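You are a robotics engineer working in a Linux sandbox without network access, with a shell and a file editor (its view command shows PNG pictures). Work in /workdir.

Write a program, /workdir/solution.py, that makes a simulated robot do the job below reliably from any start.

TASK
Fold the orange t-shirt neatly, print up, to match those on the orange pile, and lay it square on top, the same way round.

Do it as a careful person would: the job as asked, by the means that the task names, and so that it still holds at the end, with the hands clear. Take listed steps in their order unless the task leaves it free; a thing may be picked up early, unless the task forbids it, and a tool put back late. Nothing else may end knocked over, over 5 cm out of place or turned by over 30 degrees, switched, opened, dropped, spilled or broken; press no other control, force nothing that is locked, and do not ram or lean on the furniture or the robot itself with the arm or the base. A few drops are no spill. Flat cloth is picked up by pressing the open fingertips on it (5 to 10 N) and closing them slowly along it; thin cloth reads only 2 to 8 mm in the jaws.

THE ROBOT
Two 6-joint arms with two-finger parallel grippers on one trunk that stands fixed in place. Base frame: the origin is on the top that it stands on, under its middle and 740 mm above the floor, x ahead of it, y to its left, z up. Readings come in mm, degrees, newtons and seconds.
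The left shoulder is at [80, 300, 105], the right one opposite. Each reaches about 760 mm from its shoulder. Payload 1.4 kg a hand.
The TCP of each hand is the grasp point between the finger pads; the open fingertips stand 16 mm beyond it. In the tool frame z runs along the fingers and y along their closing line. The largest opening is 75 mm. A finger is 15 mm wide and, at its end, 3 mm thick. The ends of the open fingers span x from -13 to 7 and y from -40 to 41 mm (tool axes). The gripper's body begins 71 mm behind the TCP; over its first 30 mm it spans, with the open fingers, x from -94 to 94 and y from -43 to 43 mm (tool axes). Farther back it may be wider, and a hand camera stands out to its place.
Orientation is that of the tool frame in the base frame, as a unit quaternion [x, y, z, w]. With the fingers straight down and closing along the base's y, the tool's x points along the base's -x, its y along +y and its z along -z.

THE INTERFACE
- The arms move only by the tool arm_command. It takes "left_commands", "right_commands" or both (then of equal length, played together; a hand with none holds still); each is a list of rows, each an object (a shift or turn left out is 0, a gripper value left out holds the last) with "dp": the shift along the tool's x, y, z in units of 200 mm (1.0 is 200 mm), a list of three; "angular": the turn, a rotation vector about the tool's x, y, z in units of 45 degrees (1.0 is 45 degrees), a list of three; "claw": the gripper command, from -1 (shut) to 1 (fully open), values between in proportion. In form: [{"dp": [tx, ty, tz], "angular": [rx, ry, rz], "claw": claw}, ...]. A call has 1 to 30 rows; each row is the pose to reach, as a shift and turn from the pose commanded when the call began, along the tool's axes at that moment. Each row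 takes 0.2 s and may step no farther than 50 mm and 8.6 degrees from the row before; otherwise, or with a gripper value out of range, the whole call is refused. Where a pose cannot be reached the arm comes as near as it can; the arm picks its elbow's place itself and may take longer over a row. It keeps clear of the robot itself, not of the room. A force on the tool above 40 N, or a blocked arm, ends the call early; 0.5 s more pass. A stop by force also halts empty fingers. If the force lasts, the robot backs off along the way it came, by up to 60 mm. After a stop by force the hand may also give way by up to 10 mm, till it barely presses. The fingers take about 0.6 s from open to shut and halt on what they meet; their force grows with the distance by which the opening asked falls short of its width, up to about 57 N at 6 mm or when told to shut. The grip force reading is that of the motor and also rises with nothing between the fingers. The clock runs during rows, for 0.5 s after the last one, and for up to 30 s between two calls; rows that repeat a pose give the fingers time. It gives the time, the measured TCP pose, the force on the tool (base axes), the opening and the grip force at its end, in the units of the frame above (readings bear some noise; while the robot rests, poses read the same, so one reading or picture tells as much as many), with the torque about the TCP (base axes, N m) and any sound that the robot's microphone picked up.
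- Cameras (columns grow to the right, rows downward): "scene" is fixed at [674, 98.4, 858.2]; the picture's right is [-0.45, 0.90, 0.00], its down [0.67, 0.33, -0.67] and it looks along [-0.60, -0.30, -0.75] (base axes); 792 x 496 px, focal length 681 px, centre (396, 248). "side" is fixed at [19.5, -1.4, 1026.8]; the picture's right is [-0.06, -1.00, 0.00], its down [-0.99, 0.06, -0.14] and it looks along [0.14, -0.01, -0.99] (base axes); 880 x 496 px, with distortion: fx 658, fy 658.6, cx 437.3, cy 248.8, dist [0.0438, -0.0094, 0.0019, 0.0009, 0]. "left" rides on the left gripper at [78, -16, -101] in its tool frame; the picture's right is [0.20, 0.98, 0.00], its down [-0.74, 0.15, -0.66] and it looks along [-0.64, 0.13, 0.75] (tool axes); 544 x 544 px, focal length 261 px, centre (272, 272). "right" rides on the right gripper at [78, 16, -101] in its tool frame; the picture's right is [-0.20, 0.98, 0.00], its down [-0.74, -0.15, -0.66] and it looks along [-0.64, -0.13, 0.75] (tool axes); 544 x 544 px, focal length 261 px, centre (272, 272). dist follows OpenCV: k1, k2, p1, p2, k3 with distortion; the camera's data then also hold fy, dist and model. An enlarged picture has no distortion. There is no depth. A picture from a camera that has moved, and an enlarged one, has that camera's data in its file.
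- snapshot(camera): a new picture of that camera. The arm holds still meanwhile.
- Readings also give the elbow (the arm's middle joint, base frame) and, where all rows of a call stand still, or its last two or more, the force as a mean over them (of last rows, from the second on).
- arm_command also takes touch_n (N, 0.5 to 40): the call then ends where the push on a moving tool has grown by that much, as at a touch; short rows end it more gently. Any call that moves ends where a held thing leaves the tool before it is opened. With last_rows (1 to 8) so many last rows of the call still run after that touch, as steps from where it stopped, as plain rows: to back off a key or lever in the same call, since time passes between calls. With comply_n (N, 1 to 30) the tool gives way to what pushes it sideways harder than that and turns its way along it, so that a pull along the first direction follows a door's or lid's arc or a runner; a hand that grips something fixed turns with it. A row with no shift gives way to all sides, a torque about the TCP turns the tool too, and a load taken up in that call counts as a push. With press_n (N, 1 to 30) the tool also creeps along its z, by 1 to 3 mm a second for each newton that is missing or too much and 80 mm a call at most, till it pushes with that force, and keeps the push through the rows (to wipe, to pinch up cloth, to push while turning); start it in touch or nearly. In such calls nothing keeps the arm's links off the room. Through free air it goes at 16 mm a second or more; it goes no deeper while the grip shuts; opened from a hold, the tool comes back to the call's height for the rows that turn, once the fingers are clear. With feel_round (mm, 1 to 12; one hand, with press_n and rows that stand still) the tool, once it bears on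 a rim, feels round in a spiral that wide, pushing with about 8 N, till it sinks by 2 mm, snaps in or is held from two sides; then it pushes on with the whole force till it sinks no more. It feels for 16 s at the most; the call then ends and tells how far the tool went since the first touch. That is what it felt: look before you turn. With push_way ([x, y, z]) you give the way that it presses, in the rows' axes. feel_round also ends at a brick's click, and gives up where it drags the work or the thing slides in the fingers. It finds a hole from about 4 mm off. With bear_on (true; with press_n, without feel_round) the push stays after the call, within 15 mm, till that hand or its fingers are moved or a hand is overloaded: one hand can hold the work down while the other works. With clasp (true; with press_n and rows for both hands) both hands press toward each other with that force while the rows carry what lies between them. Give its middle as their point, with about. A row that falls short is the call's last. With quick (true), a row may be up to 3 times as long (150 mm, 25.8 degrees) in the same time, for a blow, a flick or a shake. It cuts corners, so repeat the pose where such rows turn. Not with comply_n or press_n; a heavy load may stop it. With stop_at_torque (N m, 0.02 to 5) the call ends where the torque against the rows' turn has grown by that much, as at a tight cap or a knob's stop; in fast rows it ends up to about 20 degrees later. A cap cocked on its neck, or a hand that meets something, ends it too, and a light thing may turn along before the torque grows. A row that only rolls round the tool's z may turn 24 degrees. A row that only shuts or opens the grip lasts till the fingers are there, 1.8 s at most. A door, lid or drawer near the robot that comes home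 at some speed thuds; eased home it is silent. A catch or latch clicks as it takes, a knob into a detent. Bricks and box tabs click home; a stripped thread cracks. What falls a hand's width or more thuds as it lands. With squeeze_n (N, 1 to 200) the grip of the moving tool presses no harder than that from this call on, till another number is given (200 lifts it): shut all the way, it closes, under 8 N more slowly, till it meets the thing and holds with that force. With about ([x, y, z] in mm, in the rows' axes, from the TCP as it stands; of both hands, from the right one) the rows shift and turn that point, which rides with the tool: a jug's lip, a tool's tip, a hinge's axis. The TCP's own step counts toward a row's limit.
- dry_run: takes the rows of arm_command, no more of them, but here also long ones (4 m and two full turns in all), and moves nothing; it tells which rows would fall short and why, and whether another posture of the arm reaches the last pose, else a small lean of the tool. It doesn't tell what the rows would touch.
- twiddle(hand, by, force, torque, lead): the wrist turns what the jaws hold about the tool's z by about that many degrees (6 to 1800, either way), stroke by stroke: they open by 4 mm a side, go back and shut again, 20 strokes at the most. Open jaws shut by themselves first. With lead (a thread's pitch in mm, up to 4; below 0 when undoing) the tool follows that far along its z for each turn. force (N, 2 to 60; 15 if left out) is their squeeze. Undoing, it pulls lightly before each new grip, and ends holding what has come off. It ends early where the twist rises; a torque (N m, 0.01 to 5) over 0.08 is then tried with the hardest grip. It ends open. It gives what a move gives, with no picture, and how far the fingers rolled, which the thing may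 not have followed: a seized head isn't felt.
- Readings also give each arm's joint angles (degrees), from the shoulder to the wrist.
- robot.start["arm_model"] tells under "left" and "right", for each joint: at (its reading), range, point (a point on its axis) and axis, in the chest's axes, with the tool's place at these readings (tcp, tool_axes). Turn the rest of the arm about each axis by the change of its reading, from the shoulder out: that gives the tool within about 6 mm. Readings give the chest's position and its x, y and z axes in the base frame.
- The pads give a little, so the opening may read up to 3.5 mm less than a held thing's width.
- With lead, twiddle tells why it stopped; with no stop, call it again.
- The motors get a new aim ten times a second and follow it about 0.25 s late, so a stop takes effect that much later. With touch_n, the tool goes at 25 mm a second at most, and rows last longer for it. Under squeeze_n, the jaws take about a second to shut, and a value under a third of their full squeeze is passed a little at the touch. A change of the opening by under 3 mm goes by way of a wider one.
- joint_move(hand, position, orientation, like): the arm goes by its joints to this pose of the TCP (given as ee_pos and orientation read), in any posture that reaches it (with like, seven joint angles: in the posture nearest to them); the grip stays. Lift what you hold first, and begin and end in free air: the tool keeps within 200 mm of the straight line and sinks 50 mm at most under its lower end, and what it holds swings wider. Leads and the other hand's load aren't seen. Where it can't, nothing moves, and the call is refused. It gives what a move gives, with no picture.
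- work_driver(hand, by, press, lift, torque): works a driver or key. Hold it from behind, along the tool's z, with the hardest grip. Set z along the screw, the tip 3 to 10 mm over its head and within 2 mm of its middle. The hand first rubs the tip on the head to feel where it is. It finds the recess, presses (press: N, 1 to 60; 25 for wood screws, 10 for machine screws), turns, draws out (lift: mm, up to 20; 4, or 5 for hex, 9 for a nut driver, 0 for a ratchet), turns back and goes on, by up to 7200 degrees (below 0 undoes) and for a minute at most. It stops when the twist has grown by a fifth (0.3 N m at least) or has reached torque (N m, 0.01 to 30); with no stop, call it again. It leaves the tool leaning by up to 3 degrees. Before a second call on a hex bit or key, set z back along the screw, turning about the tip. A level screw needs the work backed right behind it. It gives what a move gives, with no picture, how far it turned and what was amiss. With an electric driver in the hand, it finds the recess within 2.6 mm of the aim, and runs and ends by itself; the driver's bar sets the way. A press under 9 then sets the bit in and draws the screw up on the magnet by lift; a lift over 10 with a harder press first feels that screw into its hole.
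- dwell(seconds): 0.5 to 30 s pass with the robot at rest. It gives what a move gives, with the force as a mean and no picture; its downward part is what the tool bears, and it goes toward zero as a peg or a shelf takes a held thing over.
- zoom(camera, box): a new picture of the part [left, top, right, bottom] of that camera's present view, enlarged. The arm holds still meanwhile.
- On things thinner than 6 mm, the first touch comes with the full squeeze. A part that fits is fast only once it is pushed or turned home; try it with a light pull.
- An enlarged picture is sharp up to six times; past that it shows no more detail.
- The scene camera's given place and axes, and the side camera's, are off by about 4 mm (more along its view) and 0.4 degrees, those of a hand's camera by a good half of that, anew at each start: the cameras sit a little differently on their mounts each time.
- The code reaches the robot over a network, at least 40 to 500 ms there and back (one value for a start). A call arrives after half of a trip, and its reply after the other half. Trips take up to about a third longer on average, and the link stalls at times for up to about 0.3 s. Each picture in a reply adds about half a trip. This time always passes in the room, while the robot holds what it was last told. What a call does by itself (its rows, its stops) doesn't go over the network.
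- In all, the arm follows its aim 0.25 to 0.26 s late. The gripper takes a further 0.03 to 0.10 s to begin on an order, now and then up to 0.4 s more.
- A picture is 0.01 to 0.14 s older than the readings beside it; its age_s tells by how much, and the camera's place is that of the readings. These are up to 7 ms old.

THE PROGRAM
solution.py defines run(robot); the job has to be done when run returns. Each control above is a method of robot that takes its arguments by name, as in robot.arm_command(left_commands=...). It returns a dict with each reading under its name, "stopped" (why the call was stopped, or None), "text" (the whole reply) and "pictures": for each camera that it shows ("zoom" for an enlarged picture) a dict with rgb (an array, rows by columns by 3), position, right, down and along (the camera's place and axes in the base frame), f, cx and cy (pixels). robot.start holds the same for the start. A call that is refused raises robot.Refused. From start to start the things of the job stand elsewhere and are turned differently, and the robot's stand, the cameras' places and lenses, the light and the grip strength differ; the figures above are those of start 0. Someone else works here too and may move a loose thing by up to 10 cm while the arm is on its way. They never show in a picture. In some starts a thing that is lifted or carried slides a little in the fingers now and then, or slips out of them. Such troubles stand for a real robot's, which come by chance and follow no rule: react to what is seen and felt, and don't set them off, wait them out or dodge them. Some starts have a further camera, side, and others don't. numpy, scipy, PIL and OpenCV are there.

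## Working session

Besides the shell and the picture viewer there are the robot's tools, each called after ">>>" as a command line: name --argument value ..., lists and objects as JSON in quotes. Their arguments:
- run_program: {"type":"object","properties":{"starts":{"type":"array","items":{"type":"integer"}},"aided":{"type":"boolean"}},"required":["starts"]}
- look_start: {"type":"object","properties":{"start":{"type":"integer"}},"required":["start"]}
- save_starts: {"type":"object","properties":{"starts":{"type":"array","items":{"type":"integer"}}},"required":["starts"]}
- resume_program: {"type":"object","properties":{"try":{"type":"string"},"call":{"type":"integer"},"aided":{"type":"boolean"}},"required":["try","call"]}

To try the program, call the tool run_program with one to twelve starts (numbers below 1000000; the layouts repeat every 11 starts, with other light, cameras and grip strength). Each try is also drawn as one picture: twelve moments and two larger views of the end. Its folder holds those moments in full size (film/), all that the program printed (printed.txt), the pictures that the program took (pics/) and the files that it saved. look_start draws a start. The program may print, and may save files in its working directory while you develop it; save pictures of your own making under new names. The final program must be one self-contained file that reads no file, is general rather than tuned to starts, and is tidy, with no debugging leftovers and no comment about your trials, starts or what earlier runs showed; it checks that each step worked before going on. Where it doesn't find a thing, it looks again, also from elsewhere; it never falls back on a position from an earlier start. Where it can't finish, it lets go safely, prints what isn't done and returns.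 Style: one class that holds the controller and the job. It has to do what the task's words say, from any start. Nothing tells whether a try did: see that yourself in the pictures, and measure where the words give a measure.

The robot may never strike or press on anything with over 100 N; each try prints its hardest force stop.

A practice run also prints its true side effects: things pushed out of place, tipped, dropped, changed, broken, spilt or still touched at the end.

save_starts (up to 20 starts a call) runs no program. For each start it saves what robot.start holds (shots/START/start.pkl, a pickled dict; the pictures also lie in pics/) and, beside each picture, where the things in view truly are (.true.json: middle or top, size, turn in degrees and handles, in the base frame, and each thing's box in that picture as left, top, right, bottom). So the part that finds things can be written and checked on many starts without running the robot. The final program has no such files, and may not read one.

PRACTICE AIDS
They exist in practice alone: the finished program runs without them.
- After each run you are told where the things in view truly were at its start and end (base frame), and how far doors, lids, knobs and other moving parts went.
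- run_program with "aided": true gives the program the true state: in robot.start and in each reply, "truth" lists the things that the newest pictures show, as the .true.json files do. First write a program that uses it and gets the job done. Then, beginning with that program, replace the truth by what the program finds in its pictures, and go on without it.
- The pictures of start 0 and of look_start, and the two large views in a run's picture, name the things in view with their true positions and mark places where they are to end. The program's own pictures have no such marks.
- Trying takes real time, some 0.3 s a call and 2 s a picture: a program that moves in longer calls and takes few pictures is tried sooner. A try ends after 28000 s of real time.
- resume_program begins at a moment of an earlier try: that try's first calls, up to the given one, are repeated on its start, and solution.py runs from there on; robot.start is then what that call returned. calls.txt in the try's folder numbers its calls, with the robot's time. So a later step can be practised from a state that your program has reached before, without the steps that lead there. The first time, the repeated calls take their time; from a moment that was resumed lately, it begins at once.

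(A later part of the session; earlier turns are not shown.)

```bash
cd /workdir && wc -l src/*.py && cat src/a_head.py src/b_motion.py
```

```text
  137 src/a_head.py
  315 src/b_motion.py
  281 src/c_vision.py
  556 src/d_job.py
  114 src/z_dev.py
   97 src/z_exp.py
   15 src/z_push.py
 1515 total
"""Fold the orange t-shirt like those on its pile and lay it square on top.

Lengths are in mm and angles in degrees, in the robot's base frame.
"""
from contextlib import suppress
from itertools import product

import cv2
import numpy as np
from scipy import ndimage, optimize
from scipy.spatial.distance import cdist
from scipy.spatial.transform import Rotation, Slerp

HANDS = ('left', 'right')
SIDE = {'left': 1, 'right': -1}
OTHER = {'left': 'right', 'right': 'left'}
BASE = {hand: np.array([60., 300 * SIDE[hand], 105]) for hand in HANDS}
UP = np.array([0., 0, 1])
UPPER_ARM, FOREARM, WRIST, ELBOW_BEND = 264.1, 252.2, 74.2, 13.75
JOINT_LOW = np.array([-145, -84, 44, -85, -85, -115])
JOINT_HIGH = np.array([145, 114, 171, 85, 85, 115])
JAW = 45

# The top view: a map of the table with x upward and y to the left.
CELL = 2.
MAP_X, MAP_Y = np.meshgrid(np.arange(680, -200, -CELL), np.arange(860, -860, -CELL), indexing='ij')

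# Half the shirt's pattern, as (across from its middle, down from the top of the collar).
COLLAR, SHOULDER, SLEEVE_TIP, CUFF, ARMPIT, HEM = map(np.array, (
    (52., 0), (148., 45), (260., 135), (199., 218), (166., 196), (166., 474)))
PATTERN = np.array([(0, 13), (30, 10), COLLAR, (60, 12), SHOULDER, (206, 85),
                    SLEEVE_TIP, CUFF, ARMPIT, HEM, (0, HEM[1])])
FOLDED_WIDTH, FOLDED_LENGTH = 215., 244.
MIDDLE, SIDE_FOLD = 241., 105.  # Where it is folded: down from the collar, and across from its middle.
TWO_LAYERS, FOUR_LAYERS = 2.65, 3.9  # The least that the jaws read on them.

# The fingertips' ways in laying the shirt down, as (distance from where they end, height).
HALVING = [(220, 300), (220, 235), (160, 190), (100, 135), (45, 75), (0, 34)]
ASIDE = [(170, 385), (185, 350), (225, 305), (235, 262), (170, 200), (100, 135), (40, 72), (0, 24)]
STACKING = [(87, 385), (87, 358), (160, 270), (232, 190), (140, 150), (62, 108), (12, 52), (-2, 24)]

FLASK_DOWN = 163.  # The blue of the print, on the pattern.
FLASK = np.array([-73., 5])  # The blue of the print on a shirt of the pile, as (towards the collar, left).
PILE_TOP, PACKET_TOP = 41., 72.


def wrap(angle, period=360):
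    return (angle + period / 2) % period - period / 2


def unit(vector):
    return vector / max(np.linalg.norm(vector), 1e-9)


def heading(vector):
    return np.degrees(np.arctan2(vector[..., 1], vector[..., 0]))


def towards(angle):
    return np.stack([np.cos(np.radians(angle)), np.sin(np.radians(angle))], -1)


def resample(line, step):
    """Points at even steps along a polyline."""
    along = np.r_[0, np.cumsum(np.linalg.norm(np.diff(line, axis=0), axis=1))]
    at = np.arange(0, along[-1], step)
    return np.stack([np.interp(at, along, line[:, k]) for k in range(line.shape[1])], 1)


def tool_axes(yaw, lean):
    """Tool frames: fingers down, back of the hand to `yaw`, then tipped towards the vector `lean`."""
    yaw, lean = np.radians(yaw), np.radians(lean)
    tip = Rotation.from_rotvec(np.c_[lean[:, 1], -lean[:, 0], 0 * yaw])
    return (tip * Rotation.from_rotvec(yaw[:, None] * UP)).as_matrix() @ np.diag([-1., 1, -1])


def solve_arm(hand, at, axes):
    """For tool poses: whether the joints allow each, and balls (x, y, z, radius) that cover the arm."""
    def dot(a, b):
        return (a * b).sum(-1)

    def on_tool(*point):
        return at + axes @ np.array(point, float)

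    wrist = on_tool(-44, 0, -166)
    swing = heading(wrist - BASE[hand])
    out = np.c_[towards(swing), 0 * swing]
    across = np.cross(UP, out)
    fingers = axes[:, :, 2]
    pitch = np.arctan2(dot(fingers, out), -fingers[:, 2])
    front = out * np.cos(pitch)[:, None] + UP * np.sin(pitch)[:, None]
    knuckle = wrist + WRIST * np.cross(front, across)
    shoulder = BASE[hand] + 20 * out
    far, high = dot(knuckle - shoulder, out), (knuckle - shoulder)[:, 2]
    cosine = (far ** 2 + high ** 2 - UPPER_ARM ** 2 - FOREARM ** 2) / (2 * UPPER_ARM * FOREARM)
    bend = np.arccos(np.clip(cosine, -1, 1))
    lift = np.arctan2(far, high) - np.arctan2(FOREARM * np.sin(bend), UPPER_ARM + FOREARM * np.cos(bend))
    roll = np.arctan2(dot(np.cross(-front, axes[:, :, 0]), fingers), dot(-front, axes[:, :, 0]))
    joints = np.c_[swing, np.degrees(lift), np.degrees(bend) + ELBOW_BEND,
                   wrap(180 - np.degrees(pitch + lift + bend) - ELBOW_BEND),
                   np.degrees(np.arcsin(np.clip(dot(fingers, across), -1, 1))), np.degrees(roll)]
    allowed = ((joints > JOINT_LOW) & (joints < JOINT_HIGH)).all(1)
    elbow = shoulder + UPPER_ARM * (out * np.sin(lift)[:, None] + UP * np.cos(lift)[:, None])
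    parts = [(shoulder, elbow, 5, 42), (elbow, knuckle, 6, 42), (wrist, wrist + 75 * front, 2, 35),
             (wrist, on_tool(-44, 0, -105), 2, 36),
             (on_tool(-75, -28, -80), on_tool(-75, 28, -80), 2, 22),
             (on_tool(-10, -28, -65), on_tool(-10, 28, -65), 2, 22),
             (on_tool(25, 0, -110), on_tool(80, -16 * SIDE[hand], -101), 2, 20),
             (on_tool(-12, 0, -25), on_tool(-3, 0, 5), 2, 18)]
    balls = [np.c_[a + (b - a) * k, np.full(len(at), radius)]
             for a, b, count, radius in parts for k in np.linspace(0, 1, count)]
    return allowed, np.stack(balls, 1)


def arm_gaps(left, right):
    """The gap between the arms for each pairing of their postures, given as balls."""
    gaps = cdist(left[..., :3].reshape(-1, 3), right[..., :3].reshape(-1, 3))
    gaps -= left[..., 3].reshape(-1, 1)
    gaps -= right[..., 3].ravel()
    return gaps.reshape(left.shape[:2] + right.shape[:2]).min((1, 3))


class ShirtFolder:
    """The arms' controller, the cameras' reading and the job."""

    def __init__(self, robot):
        self.robot = robot
        self.state = robot.start
        self.cameras = [name for name in ('side', 'scene') if name in robot.start['pictures']]
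        self.sent, self.aim = {}, {hand: np.full(7, 75.) for hand in HANDS}
        self.adopt_readings()
        self.wall = self.edge = self.limit = np.inf
        self.hem_side = self.pile_side = -1
        self.rest_joints = {}
        self.home = self.pile = None
        self.top, self.offset, self.unsure = PILE_TOP, np.zeros(3), False  # The pile's height; its top print's pose on it.

    # ------------------------------------------------------------------ moving

    def pose(self, hand):
        return (np.array(self.state[hand + '_ee_pos'], float),
                Rotation.from_quat(self.state[hand + '_orientation']).as_matrix())

    def free(self, hand, at, axes):
        """Which tool poses are in reach and clear of the wall, the table, the camera pole and the arm itself."""
        allowed, balls = solve_arm(hand, at, axes)
        x, y, z, radius = np.moveaxis(balls, -1, 0)
        foot = np.sqrt((x - BASE[hand][0]) ** 2 + (y - BASE[hand][1]) ** 2 + np.maximum(z - 150, 0) ** 2) - radius
        camera = np.linalg.norm(balls[:, :5, :3] - balls[:, -3:-2, :3], axis=2) - radius[:, :5] - radius[:, -3:-2]
        return (allowed & ((x + radius).max(1) < self.wall - 14) & ((np.hypot(x, y) - radius).min(1) > 32)
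                & (foot[:, -8:].min(1) > 64) & (camera.min(1) > 20)
                & ((z - radius)[:, :-2].min(1) > np.minimum(at[:, 2] - 10, 12)))

    def postures(self, hand, aims):
        """Tool frames for aims (x, y, z, yaw, lean x, lean y), each tipped no more than it must be."""
        tips = np.r_[np.arange(0, 130, 1.5), np.arange(-1.5, -40, -1.5)]
        every = np.repeat(aims, len(tips), 0)
        lean = every[:, 4:6] + np.tile(tips, len(aims))[:, None] * towards(heading(every[:, :3] - BASE[hand]))
        axes = tool_axes(every[:, 3], lean)
        good = self.free(hand, every[:, :3], axes).reshape(len(aims), -1)
        if not good.any(1).all():
            raise RuntimeError(f'the {hand} hand cannot reach {np.round(aims[np.argmin(good.any(1))])}')
        least = np.argmin(np.where(good, np.abs(tips), np.inf), 1)
        return axes.reshape(len(aims), -1, 3, 3)[np.arange(len(aims)), least]

    def plan(self, legs, step=48, turn=8.3, floor=-np.inf):
        """Poses, row by row, for straight legs. A leg gives each hand its new at, yaw, lean or jaw.

        Under `floor` a hand only presses, and keeps the posture that it has there.
        """
        hands = [hand for hand in HANDS if any(hand in leg for leg in legs)]
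        aim = {hand: self.aim[hand] for hand in hands}
        path = {hand: [(*self.sent[hand], 0)] for hand in hands}
        knots = np.linspace(0, 1, 13)
        for leg in legs:
            lines, cost = {}, np.zeros(len(knots) - 1)
            for hand in hands:
                goal, end = leg.get(hand, {}), aim[hand].copy()
                end[:3] = goal.get('at', end[:3] + goal.get('by', 0))
                end[3] = goal.get('yaw', end[3])
                end[4:6] = goal.get('lean', end[4:6])
                end[6] = goal.get('jaw', end[6])
                aims = aim[hand] + knots[:, None] * (end - aim[hand])
                cost = np.maximum(cost, np.linalg.norm(aims[1, :3] - aims[0, :3]) / leg.get('step', step))
                aims[:, 2] = np.maximum(aims[:, 2], floor)
                frames = Rotation.from_matrix([path[hand][-1][1], *self.postures(hand, aims[1:])])
                cost = np.maximum(cost, np.degrees((frames[:-1].inv() * frames[1:]).magnitude()) / turn)
                lines[hand] = aim[hand], end, Slerp(knots, frames)
                aim[hand] = end
            spent = np.r_[0, np.cumsum(cost + 1e-6)]
            count = max(int(np.ceil(spent[-1] - 1e-3)), leg.get('rows', 1))
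            for share in np.interp(np.arange(1, count + 1) / count * spent[-1], spent, knots):
                for hand, (begin, end, frames) in lines.items():
                    now = begin + share * (end - begin)
                    path[hand].append((now[:3], frames(share).as_matrix(), now[6] if leg.get('slowly') else end[6]))
        return {hand: rows[1:] for hand, rows in path.items()}, aim

    def commands(self, path):
        """Poses as rows relative to the poses last commanded."""
        rows = {}
        for hand, poses in path.items():
            at, axes = self.sent[hand]
            rows[hand + '_commands'] = [
                {'dp': (axes.T @ (to - at) / 200).tolist(),
                 'angular': (np.degrees(Rotation.from_matrix(axes.T @ frame).as_rotvec()) / 45).tolist(),
                 'claw': float(jaw / 37.5 - 1)} for to, frame, jaw in poses]
        return rows

    def move(self, *legs, quick=False, floor=-np.inf):
        """Play the legs; raises RuntimeError where the arms did not get to the end."""
        path, aim = self.plan(legs, 140, 25) if quick else self.plan(legs, floor=floor)
        for first in range(0, len(next(iter(path.values()))), 30):
            part = {hand: poses[first:first + 30] for hand, poses in path.items()}
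            self.state = self.robot.arm_command(**self.commands(part), **({'quick': True} if quick else {}))
            self.sent.update({hand: poses[-1][:2] for hand, poses in part.items()})
            lag = max(np.linalg.norm(self.lag(hand)) for hand in part)
            if self.state['stopped'] or 'out of reach' in self.state['text'] or lag > 60:
                self.adopt_readings(part)
                raise RuntimeError(f"a move ended early ({self.state['stopped'] or 'it fell short'})")
        self.aim.update(aim)

    def lag(self, hand):
        """How far the soft arm has stayed behind its command."""
        return self.sent[hand][0] - self.pose(hand)[0]

    def adopt_readings(self, hands=HANDS):
        """Take the measured poses for the commanded ones, as after a stop."""
        for hand in hands:
            at, axes = self.sent[hand] = self.pose(hand)
            lean = np.degrees(np.arccos(np.clip(-axes[2, 2], -1, 1))) * unit(axes[:2, 2])
            back = tool_axes(np.zeros(1), lean[None])[0].T @ axes[:, 0]
            outward = self.outward(hand, at)
            yaw = outward + wrap(-heading(back) - outward)
            self.aim[hand] = np.r_[at, yaw, lean, self.aim[hand][6]]

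    def passable(self, *legs):
        """Whether the arms could play these legs without meeting each other."""
        try:
            path, _ = self.plan(legs)
        except RuntimeError:
            return False
        rows = len(next(iter(path.values())))
        some = np.unique(np.linspace(0, rows - 1, 30).round().astype(int))
        path = {hand: [poses[k] for k in some] for hand, poses in path.items()}
        poses = ([self.sent[hand]] + path.get(hand, [self.sent[hand]] * len(some)) for hand in HANDS)
        gaps = np.diag(arm_gaps(*(solve_arm(hand, *(np.array([pose[k] for pose in rows]) for k in (0, 1)))[1]
                                  for hand, rows in zip(HANDS, poses))))
        return (gaps.min() > min(gaps[0], gaps[-1], 45) - 12
                and 'short' not in self.robot.dry_run(**self.commands(path))['text'])

    @staticmethod
    def outward(hand, at):
        return heading(np.asarray(at[:2]) - BASE[hand][:2])

    @staticmethod
    def ahead(at):
        """The place, or one before it from where a hand gets round its own foot."""
        return np.maximum(at, [240, -np.inf, 0])

    def resting(self, hand):
        """A place from where the arm hides little of the table."""
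        at = [320, 345 * SIDE[hand], 360]
        return {'at': at, 'yaw': self.outward(hand, at), 'lean': 0, 'jaw': JAW}

    def swing(self, hand, goal):
        """Take one hand round its own foot to a goal, at the greater of the two heights."""
        here, there = self.aim[hand], np.r_[goal['at'], goal['yaw'], np.zeros(2) + goal['lean']]
        half = (here[:6] + there) / 2
        out = half[:2] - BASE[hand][:2]
        via = np.r_[BASE[hand][:2] + max(np.linalg.norm(out), 270) * unit(out), max(here[2], there[2])]
        self.move({hand: {'at': via, 'yaw': self.rolled(hand, via, half[3]), 'lean': half[4:]}}, {hand: goal})

    def travel(self, *legs):
        """Play the legs with the hands together or in turn, whichever keeps them apart; false where neither does."""
        in_turn = [[{hand: leg[hand]} for leg in legs] for hand in legs[0]]
        orders = (in_turn, in_turn[::-1])
        for way in (legs, *(sum(order, []) for order in orders), *(sum(zip(*order), ()) for order in orders)):
            if self.passable(*way):
                self.move(*way)
                return True
        return False

    def release(self, hands=HANDS, rest=True, sweep=None):
        """Open the fingers, draw them up out of the cloth and go to rest. A sweep first lays over the edge that they held."""
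        legs = [{**{hand: {'by': UP, 'jaw': JAW if sweep is None else 26} for hand in hands}, 'rows': 3}]
        if sweep is not None:
            legs.append({**{hand: {'by': np.r_[sweep, 0]} for hand in hands}, 'step': 15})
        self.move(*legs, {hand: {'by': 55 * UP} for hand in hands})
        legs = [{hand: {'at': self.ahead(self.aim[hand][:3] + 50 * UP)} for hand in hands}]
        if rest:
            ways = {hand: [max(self.aim[hand][0], 270), max(SIDE[hand] * self.aim[hand][1], 130) * SIDE[hand], 280]
                    for hand in hands}
            legs += [{hand: {'at': at, 'yaw': self.rolled(hand, at, self.aim[hand][3], 90), 'lean': 0} for hand, at in ways.items()},
                     {hand: self.resting(hand) for hand in hands}]
        if not self.travel(*legs):
            self.recover()

    def recover(self):
        """Set down what is held, open both hands and bring them to rest by their joints."""
        def attempt(*legs):
            with suppress(RuntimeError, self.robot.Refused):
                self.move(*legs)

        holding = [hand for hand in HANDS if self.holds(hand) and self.aim[hand][2] > 150]
        if holding:
            attempt(*({hand: {'at': [320, 120 * SIDE[hand], z], 'yaw': -35 * SIDE[hand], 'lean': 0} for hand in holding}
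                      for z in (max(self.aim[hand][2] for hand in holding), 130)))
        waiting = sorted(HANDS, key=lambda hand: -SIDE[hand] * self.aim[hand][1])
        for back in (0, 50, 100):
            for hand in waiting:
                self.aim[hand][6] = JAW
                self.state = self.robot.arm_command(**self.commands({hand: [(*self.sent[hand], JAW)] * 3}))
                aside = back * np.r_[unit(np.array(self.resting(hand)['at'][:2]) - self.aim[hand][:2]), 0]
                attempt({hand: {'by': aside + max(200 - self.aim[hand][2], 0) * UP}})
            waiting = [hand for hand in waiting if not self.swing_home(hand)]
        if waiting:
            raise RuntimeError('an arm is stuck')

    def swing_home(self, hand):
        """Bring a hand to rest by its joints; false where it did not get there."""
        rest = self.resting(hand)
        aim = np.r_[rest['at'], rest['yaw'], 0, 0, JAW]
        axes = self.postures(hand, aim[None])[0]
        try:
            self.state = self.robot.joint_move(hand=hand, position=rest['at'], like=self.rest_joints[hand],
                                               orientation=Rotation.from_matrix(axes).as_quat().tolist())
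        except self.robot.Refused:
            return False
        self.aim[hand], self.sent[hand] = aim, (aim[:3], axes)
        if np.linalg.norm(self.lag(hand)) > 30:
            self.adopt_readings([hand])
            return False
        return True

    # ---------------------------------------------------------------- pinching

    def pinch_poses(self, hand, spot, inward, height=0, play=25, jaw=JAW, backs=(180, 0)):
        """Ways to set both fingertips at `spot`, closing across the direction `inward`, as (cost, goal)."""
        back, skew, tip = (grid.ravel() for grid in np.meshgrid(
            backs, play * np.arange(-2.4, 2.5, .4), np.arange(-25, 41, 5.), indexing='ij'))
        outward = self.outward(hand, spot)
        yaw = outward + wrap(inward + back + skew - outward)
        lean = tip[:, None] * towards(yaw)
        axes = tool_axes(yaw, lean)
        at = np.r_[spot, height] - 16 * axes[:, :, 2] * [1, 1, 0]
        good = self.free(hand, at + 5 * UP, axes) & self.free(hand, at + 85 * UP, axes) & (np.abs(yaw - outward) < 110)
        cost = (skew / play) ** 2 + (tip / 25) ** 2 + ((yaw - outward) / 110) ** 2
        return [(cost[k], {'at': at[k] + 70 * UP, 'yaw': yaw[k], 'lean': lean[k], 'jaw': jaw}) for k in np.flatnonzero(good)]

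    def best_pair(self, ways, drops=(0,)):
        """From the hands' (cost, goal) lists, the cheapest goals that keep the arms apart: (cost, goals)."""
        ways = {hand: sorted(options, key=lambda way: way[0])[:150] for hand, options in ways.items()}
        if not all(ways.values()):
            return np.inf, None

        def balls(hand, drop):
            if hand not in ways:
                return solve_arm(hand, *(part[None] for part in self.sent[hand]))[1]
            at, yaw, lean = (np.array([goal[key] for _, goal in ways[hand]]) for key in ('at', 'yaw', 'lean'))
            return solve_arm(hand, at - drop * UP, tool_axes(yaw, lean))[1]

        gaps = np.min([arm_gaps(balls('left', drop), balls('right', drop)) for drop in drops], 0)
        costs = np.add.outer(*([cost for cost, _ in ways.get(hand, [(0, None)])] for hand in HANDS))
        costs = costs + np.exp((48 - gaps) / 12)
        best = np.unravel_index(np.argmin(costs), costs.shape)
        return costs[best], {hand: ways[hand][k][1] for hand, k in zip(HANDS, best) if hand in ways}

    def keep_apart(self, stops):
        """Legs through stops of {hand: (place of the pinch, yaw)}, with the hands turned and tipped to stay apart."""
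        change = np.array(list(product((-10, 0, 10), *[(-21, -12, -5, 0, 5, 12, 21)] * 2)))
        last, legs = {hand: np.r_[0, self.aim[hand][4:6]] for hand in HANDS}, []
        for stop in stops:
            ways = {}
            for hand, (tip, yaw) in stop.items():
                new = last[hand] + change
                axes = tool_axes(yaw + new[:, 0], new[:, 1:])
                at = tip - 12 * axes[:, :, 2]
                cost = (change ** 2).sum(1) / 900 + (new ** 2) @ [1 / 400, 1 / 3600, 1 / 3600]
                ways[hand] = [(cost[k], {'at': at[k], 'yaw': yaw + new[k, 0], 'lean': new[k, 1:]})
                              for k in np.flatnonzero(self.free(hand, at, axes))]
            goals = self.best_pair(ways)[1]
            if not goals:
                raise RuntimeError('the arms cannot pass each other')
            last = {hand: np.r_[goal['yaw'] - stop[hand][1], goal['lean']] for hand, goal in goals.items()}
            legs.append(goals)
        return legs

    def hover(self, goals):
        """Bring open hands to their goals from above, or from farther apart; false where there is no way."""
        middle = np.mean([goal['at'] for goal in goals.values()], 0)
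        ways = [{hand: self.ahead(goal['at'] + 40 * UP) for hand, goal in goals.items()}]
        ways += [{hand: goal['at'] + up * UP + apart * unit(goal['at'] - middle) for hand, goal in goals.items()}
                 for up, apart in ((40, 0), (30, 25), (80, 25), (80, 60))]
        return any(self.travel({hand: {**goal, 'at': way[hand]} for hand, goal in goals.items()}, goals) for way in ways)

    def pinch(self, goals, height=0, lift=45, slide=(0, 0)):
        """From their goals, press the open fingertips on the cloth, close them slowly along it and lift a little.

        A slide of the hands while they close keeps one finger where it is, so that it does not draw the cloth along.
        """
        depths = {hand: min((np.sum((goal['at'] - BASE[hand])[:2] ** 2) + 230 ** 2) / 1e4, 38) for hand, goal in goals.items()}

        def above(rise, pressing, shift=slide, **more):
            return {hand: {'at': np.r_[goal['at'][:2] + shift, height + 20 + rise - pressing * depths[hand]], **more}
                    for hand, goal in goals.items()}

        lifting = {**above(0, 1, jaw=0), 'rows': 3}, above(5, 0), {**above(lift, 0), 'step': 30}
        try:
            self.move(above(8, 0, 0), {**above(2, 1, 0), 'step': 15}, above(1.6, 1, 0),
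                      {**above(.6, 1, jaw=0), 'rows': 5, 'slowly': True}, *lifting, floor=height + 16)
        except RuntimeError:
            if 'held thing' not in (self.state['stopped'] or ''):
                raise
            self.move(*lifting, floor=height + 16)

    def holds(self, hand):
        return self.aim[hand][6] < 10 and self.state[hand + '_grip_width'] > .8

    def pinch_any(self, *choices, height=0, lift=45, slide=(0, 0), least=0, view=None, **options):
        """Pinch by the best of some choices of {hand: (spot, inward)}; gives {hand: its error of aim}, or None.

        With a view of the shirt, each hand corrects its aim by its own camera.
        A hand whose jaws read under `least` has missed the lower layers and pinches again.
        """
        found = []
        for grips in choices:
            cost, goals = self.best_pair({hand: self.pinch_poses(hand, *grip, height, **options)
                                          for hand, grip in grips.items()}, (-15, 65))
            found.append((cost, cost - sum(SIDE[hand] * spot[1] for hand, (spot, _) in grips.items()) / 100, goals, grips))
        for cost, _, goals, grips in sorted(found, key=lambda way: way[1]):
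            if cost < 30 and self.hover(goals):
                errors = {hand: self.aim_error(hand, view, spot) if view else np.zeros(2) for hand, (spot, _) in grips.items()}
                goals = {hand: {**goal, 'at': goal['at'] - np.r_[errors[hand], 0]} for hand, goal in goals.items()}
                self.pinch(goals, height, lift, slide)
                for wider in (10, 20, 30):
                    thin = {hand: goal for hand, goal in goals.items() if self.state[hand + '_grip_width'] < least}
                    if thin:
                        self.move({hand: {'by': (10 - lift) * UP} for hand in thin},
                                  {**{hand: {'jaw': min(goal['jaw'] + wider, 75)} for hand, goal in thin.items()}, 'rows': 3},
                                  {hand: {'at': goal['at']} for hand, goal in thin.items()})
                        self.pinch(thin, height, lift, slide)
                if all(map(self.holds, goals)):
                    return errors
                self.release(list(goals))
                break
        return None

    def rolled(self, hand, at, yaw, most=103):
        """The yaw nearest to the one asked that the wrist allows here."""
        outward = self.outward(hand, at)
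        return np.clip(yaw, outward - most, outward + most)
```

```bash
cd /workdir && cat src/c_vision.py
```

```text
    # ----------------------------------------------------------------- looking

    @staticmethod
    def project(picture, points):
        """Column, row and depth of base-frame points in a picture."""
        ray = points - np.asarray(picture['position'])
        depth = ray @ np.asarray(picture['along'])
        x, y = (ray @ np.asarray(picture[axis]) / np.maximum(depth, 1) for axis in ('right', 'down'))
        if picture.get('dist') is not None:
            k1, k2, p1, p2, k3 = picture['dist']
            r = np.minimum(x * x + y * y, 3)
            gain = 1 + k1 * r + k2 * r ** 2 + k3 * r ** 3
            x, y = (x * gain + 2 * p1 * x * y + p2 * (r + 2 * x * x),
                    y * gain + p1 * (r + 2 * y * y) + 2 * p2 * x * y)
        return picture['cx'] + picture['f'] * x, picture['cy'] + picture.get('fy', picture['f']) * y, depth

    @staticmethod
    def orange(rgb):
        shade = np.log(cv2.GaussianBlur(rgb.astype('f4'), (0, 0), .7) + 4)
        return (shade[..., 0] - shade[..., 1] > .33) & (shade[..., 1] - shade[..., 2] > .3)

    def top_view(self, picture, height):
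        """A picture laid on the map at a height: what is orange, what is in sight, and its colours."""
        rgb = np.ascontiguousarray(picture['rgb'])
        arms = [solve_arm(hand, *(part[None] for part in self.pose(hand)))[1][0] for hand in HANDS]
        posts = [np.c_[np.linspace([x, y, 0], [x, y, top], 40), np.full(40, radius)]
                 for x, y, top, radius in ((0, 0, 950, 18), (60, 300, 105, 36), (60, -300, 105, 36))]
        balls = np.vstack(arms + posts)
        hidden = np.zeros(rgb.shape[:2], 'u1')
        for column, row, depth, radius in zip(*self.project(picture, balls[:, :3]), balls[:, 3]):
            if depth > 60 and max(abs(column), abs(row)) < 5000:
                cv2.circle(hidden, (int(column), int(row)), int((radius + 14) * picture['f'] / depth), 1, -1)
        cloth = self.orange(rgb)
        column, row, depth = self.project(picture, np.dstack([MAP_X, MAP_Y, np.full_like(MAP_X, height)]))

        def onto_map(image):
            return cv2.remap(image, column.astype('f4') - .5, row.astype('f4') - .5, cv2.INTER_LINEAR)

        seen = (onto_map(((hidden == 0) | ndimage.binary_fill_holes(cloth)).astype('f4')) > .9) & (depth > 0)
        return (onto_map(cloth.astype('f4')) > .5) & seen, seen, onto_map(rgb)

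    def snapshot(self, camera):
        return self.robot.snapshot(camera=camera)['pictures'][camera]

    def look(self, height=5):
        """The shirt as the fixed cameras see it: its mask, outline, print, and where the table is in sight."""
        cloth, seen = np.zeros((2,) + MAP_X.shape, bool)
        rgb = np.zeros(MAP_X.shape + (3,), 'u1')
        for camera in self.cameras:
            orange, visible, colours = self.top_view(self.snapshot(camera), height)
            new = visible & ~seen
            cloth[new], rgb[new] = orange[new], colours[new]
            seen |= visible
        cloth &= (np.abs(MAP_Y) < 380) & (self.beyond(self.pile, np.dstack([MAP_X, MAP_Y])) > 22)
        labels, count = ndimage.label(ndimage.binary_fill_holes(ndimage.binary_closing(cloth, iterations=2)))
        if not count:
            raise RuntimeError('the shirt is not in sight')
        mask = labels == 1 + np.argmax(np.bincount(labels.ravel())[1:])
        border = max(cv2.findContours(mask.astype('u1'), cv2.RETR_EXTERNAL, cv2.CHAIN_APPROX_NONE)[0], key=len)[:, 0]
        border = np.c_[MAP_X[border[:, 1], 0], MAP_Y[0, border[:, 0]]]
        outline = resample(ndimage.gaussian_filter1d(border, 1.2, axis=0, mode='wrap'), 4)
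        printed = ndimage.binary_erosion(mask, iterations=4) & ~cloth & seen & (rgb[..., 2] > 1.8 * np.median(rgb[cloth][:, 2]))
        return {'mask': mask, 'seen': seen, 'rgb': rgb, 'outline': outline, 'print': printed,
                'points': np.c_[MAP_X[mask], MAP_Y[mask]], 'height': height,
                'outside': CELL * (ndimage.distance_transform_edt(~mask) - ndimage.distance_transform_edt(mask))}

    def rim(self, picture, height, spot, radius):
        """Points near a spot where a picture shows the cloth's edge against the table."""
        cloth, _, rgb = self.top_view(picture, height)
        near = cloth & (np.hypot(MAP_X - spot[0], MAP_Y - spot[1]) < radius)
        if near.any():
            table = ndimage.binary_opening(~cloth & (rgb.min(2) > .45 * np.median(rgb[near][:, 0])), iterations=3)
            near &= ndimage.binary_dilation(table, iterations=2)
        return np.c_[MAP_X[near], MAP_Y[near]]

    def register(self, rim, view, bulge=0):
        """The small shift that lays points of the cloth's edge on its outline in a view."""
        rim = rim[np.abs(self.sample(view['outside'], rim)) < 32]
        if len(rim) < 25:
            return np.zeros(2)
        return optimize.least_squares(
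            lambda shift: np.r_[self.sample(view['outside'], rim + shift) - bulge + CELL, shift, shift],
            [1., 1], loss='soft_l1', f_scale=4, diff_step=.05).x

    def aim_error(self, hand, view, spot):
        """How far a hand lies from where it reads, by where its camera sees the shirt's outline near a spot."""
        picture = self.snapshot(hand)
        ray = picture['position'] - np.r_[spot, view['height']]
        bulge = view['height'] * (np.linalg.norm(ray) / ray[2] - 1)  # A round edge seen aslant seems wider.
        return self.register(self.rim(picture, view['height'], spot, 90), view, bulge)

    def survey_table(self):
        """Find how far the table goes, and whether a wall or a drop ends it."""
        found = []
        for camera in self.cameras:
            orange, seen, rgb = self.top_view(self.snapshot(camera), 0)
            shade = np.ma.array(np.log(rgb.mean(2) + 4), mask=orange | ~seen | (np.abs(MAP_Y) > 300))
            change = np.abs(shade[:-4] - shade[2:-2]) + np.abs(shade[4:] - shade[2:-2])
            strength = np.ma.median(change, 1).filled(0) * (change.count(1) > 40) * (MAP_X[2:-2, 0] > 380)
            row = np.argmax(strength) + 2
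            if strength.max() > .09 and row > 6:
                beyond, before = np.ma.median(shade[max(row - 20, 0):row - 3]), np.ma.median(shade[row + 30:row + 50])
                found.append((MAP_X[row, 0], bool(beyond - before < -.5)))
        self.edge, drop = found[0] if found else (540., False)
        self.wall = np.inf if drop else self.edge
        self.limit = self.edge - (12 if drop else 56)

    @staticmethod
    def sample(image, points, order=1):
        """Values of a map at table points."""
        cells = [(MAP_X[0, 0] - points[..., 0]) / CELL, (MAP_Y[0, 0] - points[..., 1]) / CELL]
        return ndimage.map_coordinates(image.astype('f4'), cells, order=order, mode='nearest')

    @staticmethod
    def match(outline, shape, usable):
        """Where a piece of the pattern fits the outline best: the error, and a function that places its points."""
        chain = resample(shape, 4)
        centre = chain.mean(0)
        best = (np.inf,)
        for direction in (1, -1):
            index = (np.arange(len(outline))[:, None] + direction * np.arange(len(chain))) % len(outline)
            pieces = outline[index] @ [1, 1j]
            middle = pieces.mean(1, keepdims=True)
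            flip = np.array([1, 1j * direction])
            model = (chain - centre) @ flip
            turn = np.exp(1j * np.angle((pieces - middle) @ model.conj()))[:, None]
            error = np.sqrt(np.mean(np.abs(pieces - middle - turn * model) ** 2, 1))
            error += 1e3 * (1 - usable[index].mean(1))
            k = np.argmin(error)
            if error[k] < best[0]:
                best = error[k], middle[k, 0], turn[k, 0], flip
        error, middle, turn, flip = best

        def place(point):
            z = middle + turn * ((point - centre) @ flip)
            return np.array([z.real, z.imag])

        return error, place

    @staticmethod
    def bends(outline, span=6):
        """How sharply the outline turns at each point; corners are positive, notches negative."""
        ahead, behind = np.roll(outline, -span, 0) - outline, outline - np.roll(outline, span, 0)
        return wrap(heading(ahead) - heading(behind))

    def corner_near(self, view, spot, within=30):
        """The sharpest corner of the outline near a spot, or the spot itself."""
        outline = view['outline']
        distance = np.linalg.norm(outline - spot, axis=1)
        score = np.where(distance < within, self.bends(outline) - distance / 2, -np.inf)
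        return outline[np.argmax(score)] if score.max() > 25 else spot

    def grip_at(self, view, tip, depth=18):
        """A grip on a tip of the cloth: (spot, direction into the cloth), kept on the table and off the wall."""
        points = view['points']
        distance = np.linalg.norm(points - tip, axis=1)
        inward = unit(points[distance < distance.min() + 45].mean(0) - tip)
        spot = tip + depth * inward
        spot[0] = min(spot[0], self.limit)
        return spot, heading(inward)

    def find_sleeve(self, view):
        """A sleeve that lies free on the far side: its tip and where that puts the other shoulder, or None."""
        outline, best = view['outline'], (7.5, None)
        for opening, underarm, splay in product((1, .8, .62), (1, .4), (60, 90, 120)):
            cuff = SLEEVE_TIP + opening * (CUFF - SLEEVE_TIP)
            armpit = cuff + underarm * (ARMPIT - CUFF)
            shape = np.array([(SHOULDER + PATTERN[5]) / 2, PATTERN[5], SLEEVE_TIP, cuff, armpit,
                              armpit + 55 * towards(splay)])
            error, place = self.match(outline, shape, outline[:, 0] > 190)
            error += (1 - opening) * 2 + (1 - underarm) * 2 + abs(splay - 90) / 50
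            if error < best[0]:
                best = error, (self.corner_near(view, place(SLEEVE_TIP)), place(SHOULDER * [-1, 1]))
        return best[1]

    def find_corner(self, view, ends):
        """A free corner from which a straight edge, as long as a hem, runs to one of the held ends: (corner, hand)."""
        outline, found = view['outline'], []
        bends = self.bends(outline, 8)
        peaks = (bends > 55) & (bends == ndimage.maximum_filter1d(bends, 15, mode='wrap'))
        for k, (hand, end), way in product(np.flatnonzero(peaks), ends.items(), (1, -1)):
            corner = self.corner_near(view, outline[k], 15)
            edge = outline[(k + way * np.arange(4, 42)) % len(outline)] - corner
            along = unit(end - corner)
            stray = np.abs(edge @ [-along[1], along[0]]).mean()
            length = np.linalg.norm(end - corner)
            if corner[0] > end[0] + 90 and 170 < length < 350 and edge[-1] @ along > 130 and stray < 22:
                found.append((stray - length / 10, corner, hand))
        return min(found, key=lambda one: one[0])[1:] if found else None

    def find_hem(self, view):
        """Both hem corners, where the hem lies free at its full length."""
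        best = (np.inf,)
        for half in (HEM[0], HEM[0] - 12):
            shape = np.array([[half, 360], [half, HEM[1]], [-half, HEM[1]], [-half, 360]])
            error, place = self.match(view['outline'], shape, view['outline'][:, 0] > 190)
            if error < best[0]:
                best = error, place(shape[1]), place(shape[2])
        return [self.corner_near(view, corner) for corner in best[1:]] if best[0] < 13 else None

    @staticmethod
    def blue(rgb):
        red, green, blue = np.moveaxis(rgb.astype(float), -1, 0)
        return (blue > 1.15 * red) & (blue > 1.08 * green)

    def find_flask(self, view):
        """The middle of the blue in the print, or None where the print does not show."""
        found = view['print'] & self.blue(view['rgb'])
        return np.array([MAP_X[found].mean(), MAP_Y[found].mean()]) if found.sum() > 100 else None

    def read_print(self, picture, near, top):
        """The printed flask nearest to a place: the middle of its blue, the heading of its neck, and the cloth around.

        The heading is None where the neck is hidden, and all is None where no print shows.
        """
        cloth, _, rgb = self.top_view(picture, top)
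        labels, _ = ndimage.label(self.blue(rgb))
        found = []
        for label in 1 + np.flatnonzero(np.bincount(labels.ravel())[1:] > 300 / CELL ** 2):
            flask = np.array([MAP_X[labels == label].mean(), MAP_Y[labels == label].mean()])
            distance = np.hypot(MAP_X - flask[0], MAP_Y - flask[1])
            if cloth[distance < 65].mean() > .3 and np.linalg.norm(flask - near) < 260:
                found.append((flask, distance))
        if not found:
            return None, None, None
        flask, distance = min(found, key=lambda one: np.linalg.norm(one[0] - near))
        around = cloth & (distance < 80)

        def part_at(mask, where):
            labels, _ = ndimage.label(mask)
            return labels == 1 + np.argmax(np.bincount(labels[where], minlength=2)[1:])

        ink = part_at(~cloth & (distance < 75) & (rgb[..., 2] > 1.8 * np.median(rgb[around][:, 2])), distance < 12)
        neck = ink & (distance > 50)
        neck = np.c_[MAP_X[neck], MAP_Y[neck]] - flask
        collar = None
        if len(neck) > 40:
            alike = np.abs(wrap(heading(neck)[:, None] - heading(neck))) < 20
            collar = heading(neck[alike[np.argmax(alike.sum(1))]].mean(0))
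        redness = np.log(rgb[..., 0] + 4.) - np.log(rgb[..., 1] + 4.)
        cloth &= redness > .68 * np.median(redness[around])
        cloth = part_at(ndimage.binary_opening(ndimage.binary_fill_holes(
            ndimage.binary_closing(cloth, iterations=3)), iterations=2), around)
        return flask, collar, np.c_[MAP_X[cloth], MAP_Y[cloth]]

    def on_table(self, lie, points):
        """Pattern points on the table, for a shirt with its collar at lie[:2] and its hem towards lie[2]."""
        points = np.asarray(points, float)
        return lie[:2] + points[..., :1] * towards(lie[2] - 90) + points[..., 1:] * towards(lie[2])

    def in_pattern(self, lie, points):
        """Table points as (across, down) of a shirt that lies so."""
        return (points - lie[:2]) @ (self.on_table(lie, np.eye(2)) - lie[:2]).T

    def fit_pattern(self, view, down):
        """Fit the pattern to a shirt with its hem roughly towards `down`.

        Gives the lie, how much the shirt is shorter than the pattern, and the misfit of the body and of the sleeves.
        """
        rim = resample(np.vstack([PATTERN[::-1] * [-1, 1], PATTERN[1:]]), 6)
        distance = view['outside']
        clear = ndimage.binary_erosion(view['seen'], iterations=4) & (MAP_X < self.edge - 8)
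        sleeve = (np.abs(rim[:, 0]) > 150) & (rim[:, 1] < 235)
        lie = np.array([0., 0, down])
        across, along = self.in_pattern(lie, view['points']).T
        side = np.percentile(across[along > along.max() - 180], 98)
        fit = np.r_[self.on_table(lie, [side - HEM[0], along.max() - HEM[1] + 10]), down, 10]

        def laid(fit):
            return self.on_table(fit, rim - np.outer(rim[:, 1] > 260, [0, fit[3]]))

        for scale in (30, 12, 5):
            used = self.sample(clear, laid(fit), 0) > 0
            if used.sum() < 60:
                return fit[:3], 0, np.inf, np.inf
            fit = optimize.least_squares(
                lambda fit: np.r_[self.sample(distance, laid(fit)[used]) * np.where(sleeve[used], .4, 1), fit[3] / 8],
                fit, loss='cauchy', f_scale=scale, x_scale=[1, 1, .2, 1]).x
        error = np.abs(self.sample(distance, laid(fit)))
        return fit[:3], fit[3], np.percentile(error[used & ~sleeve], 95), np.percentile(np.r_[0, error[used & sleeve]], 90)
```

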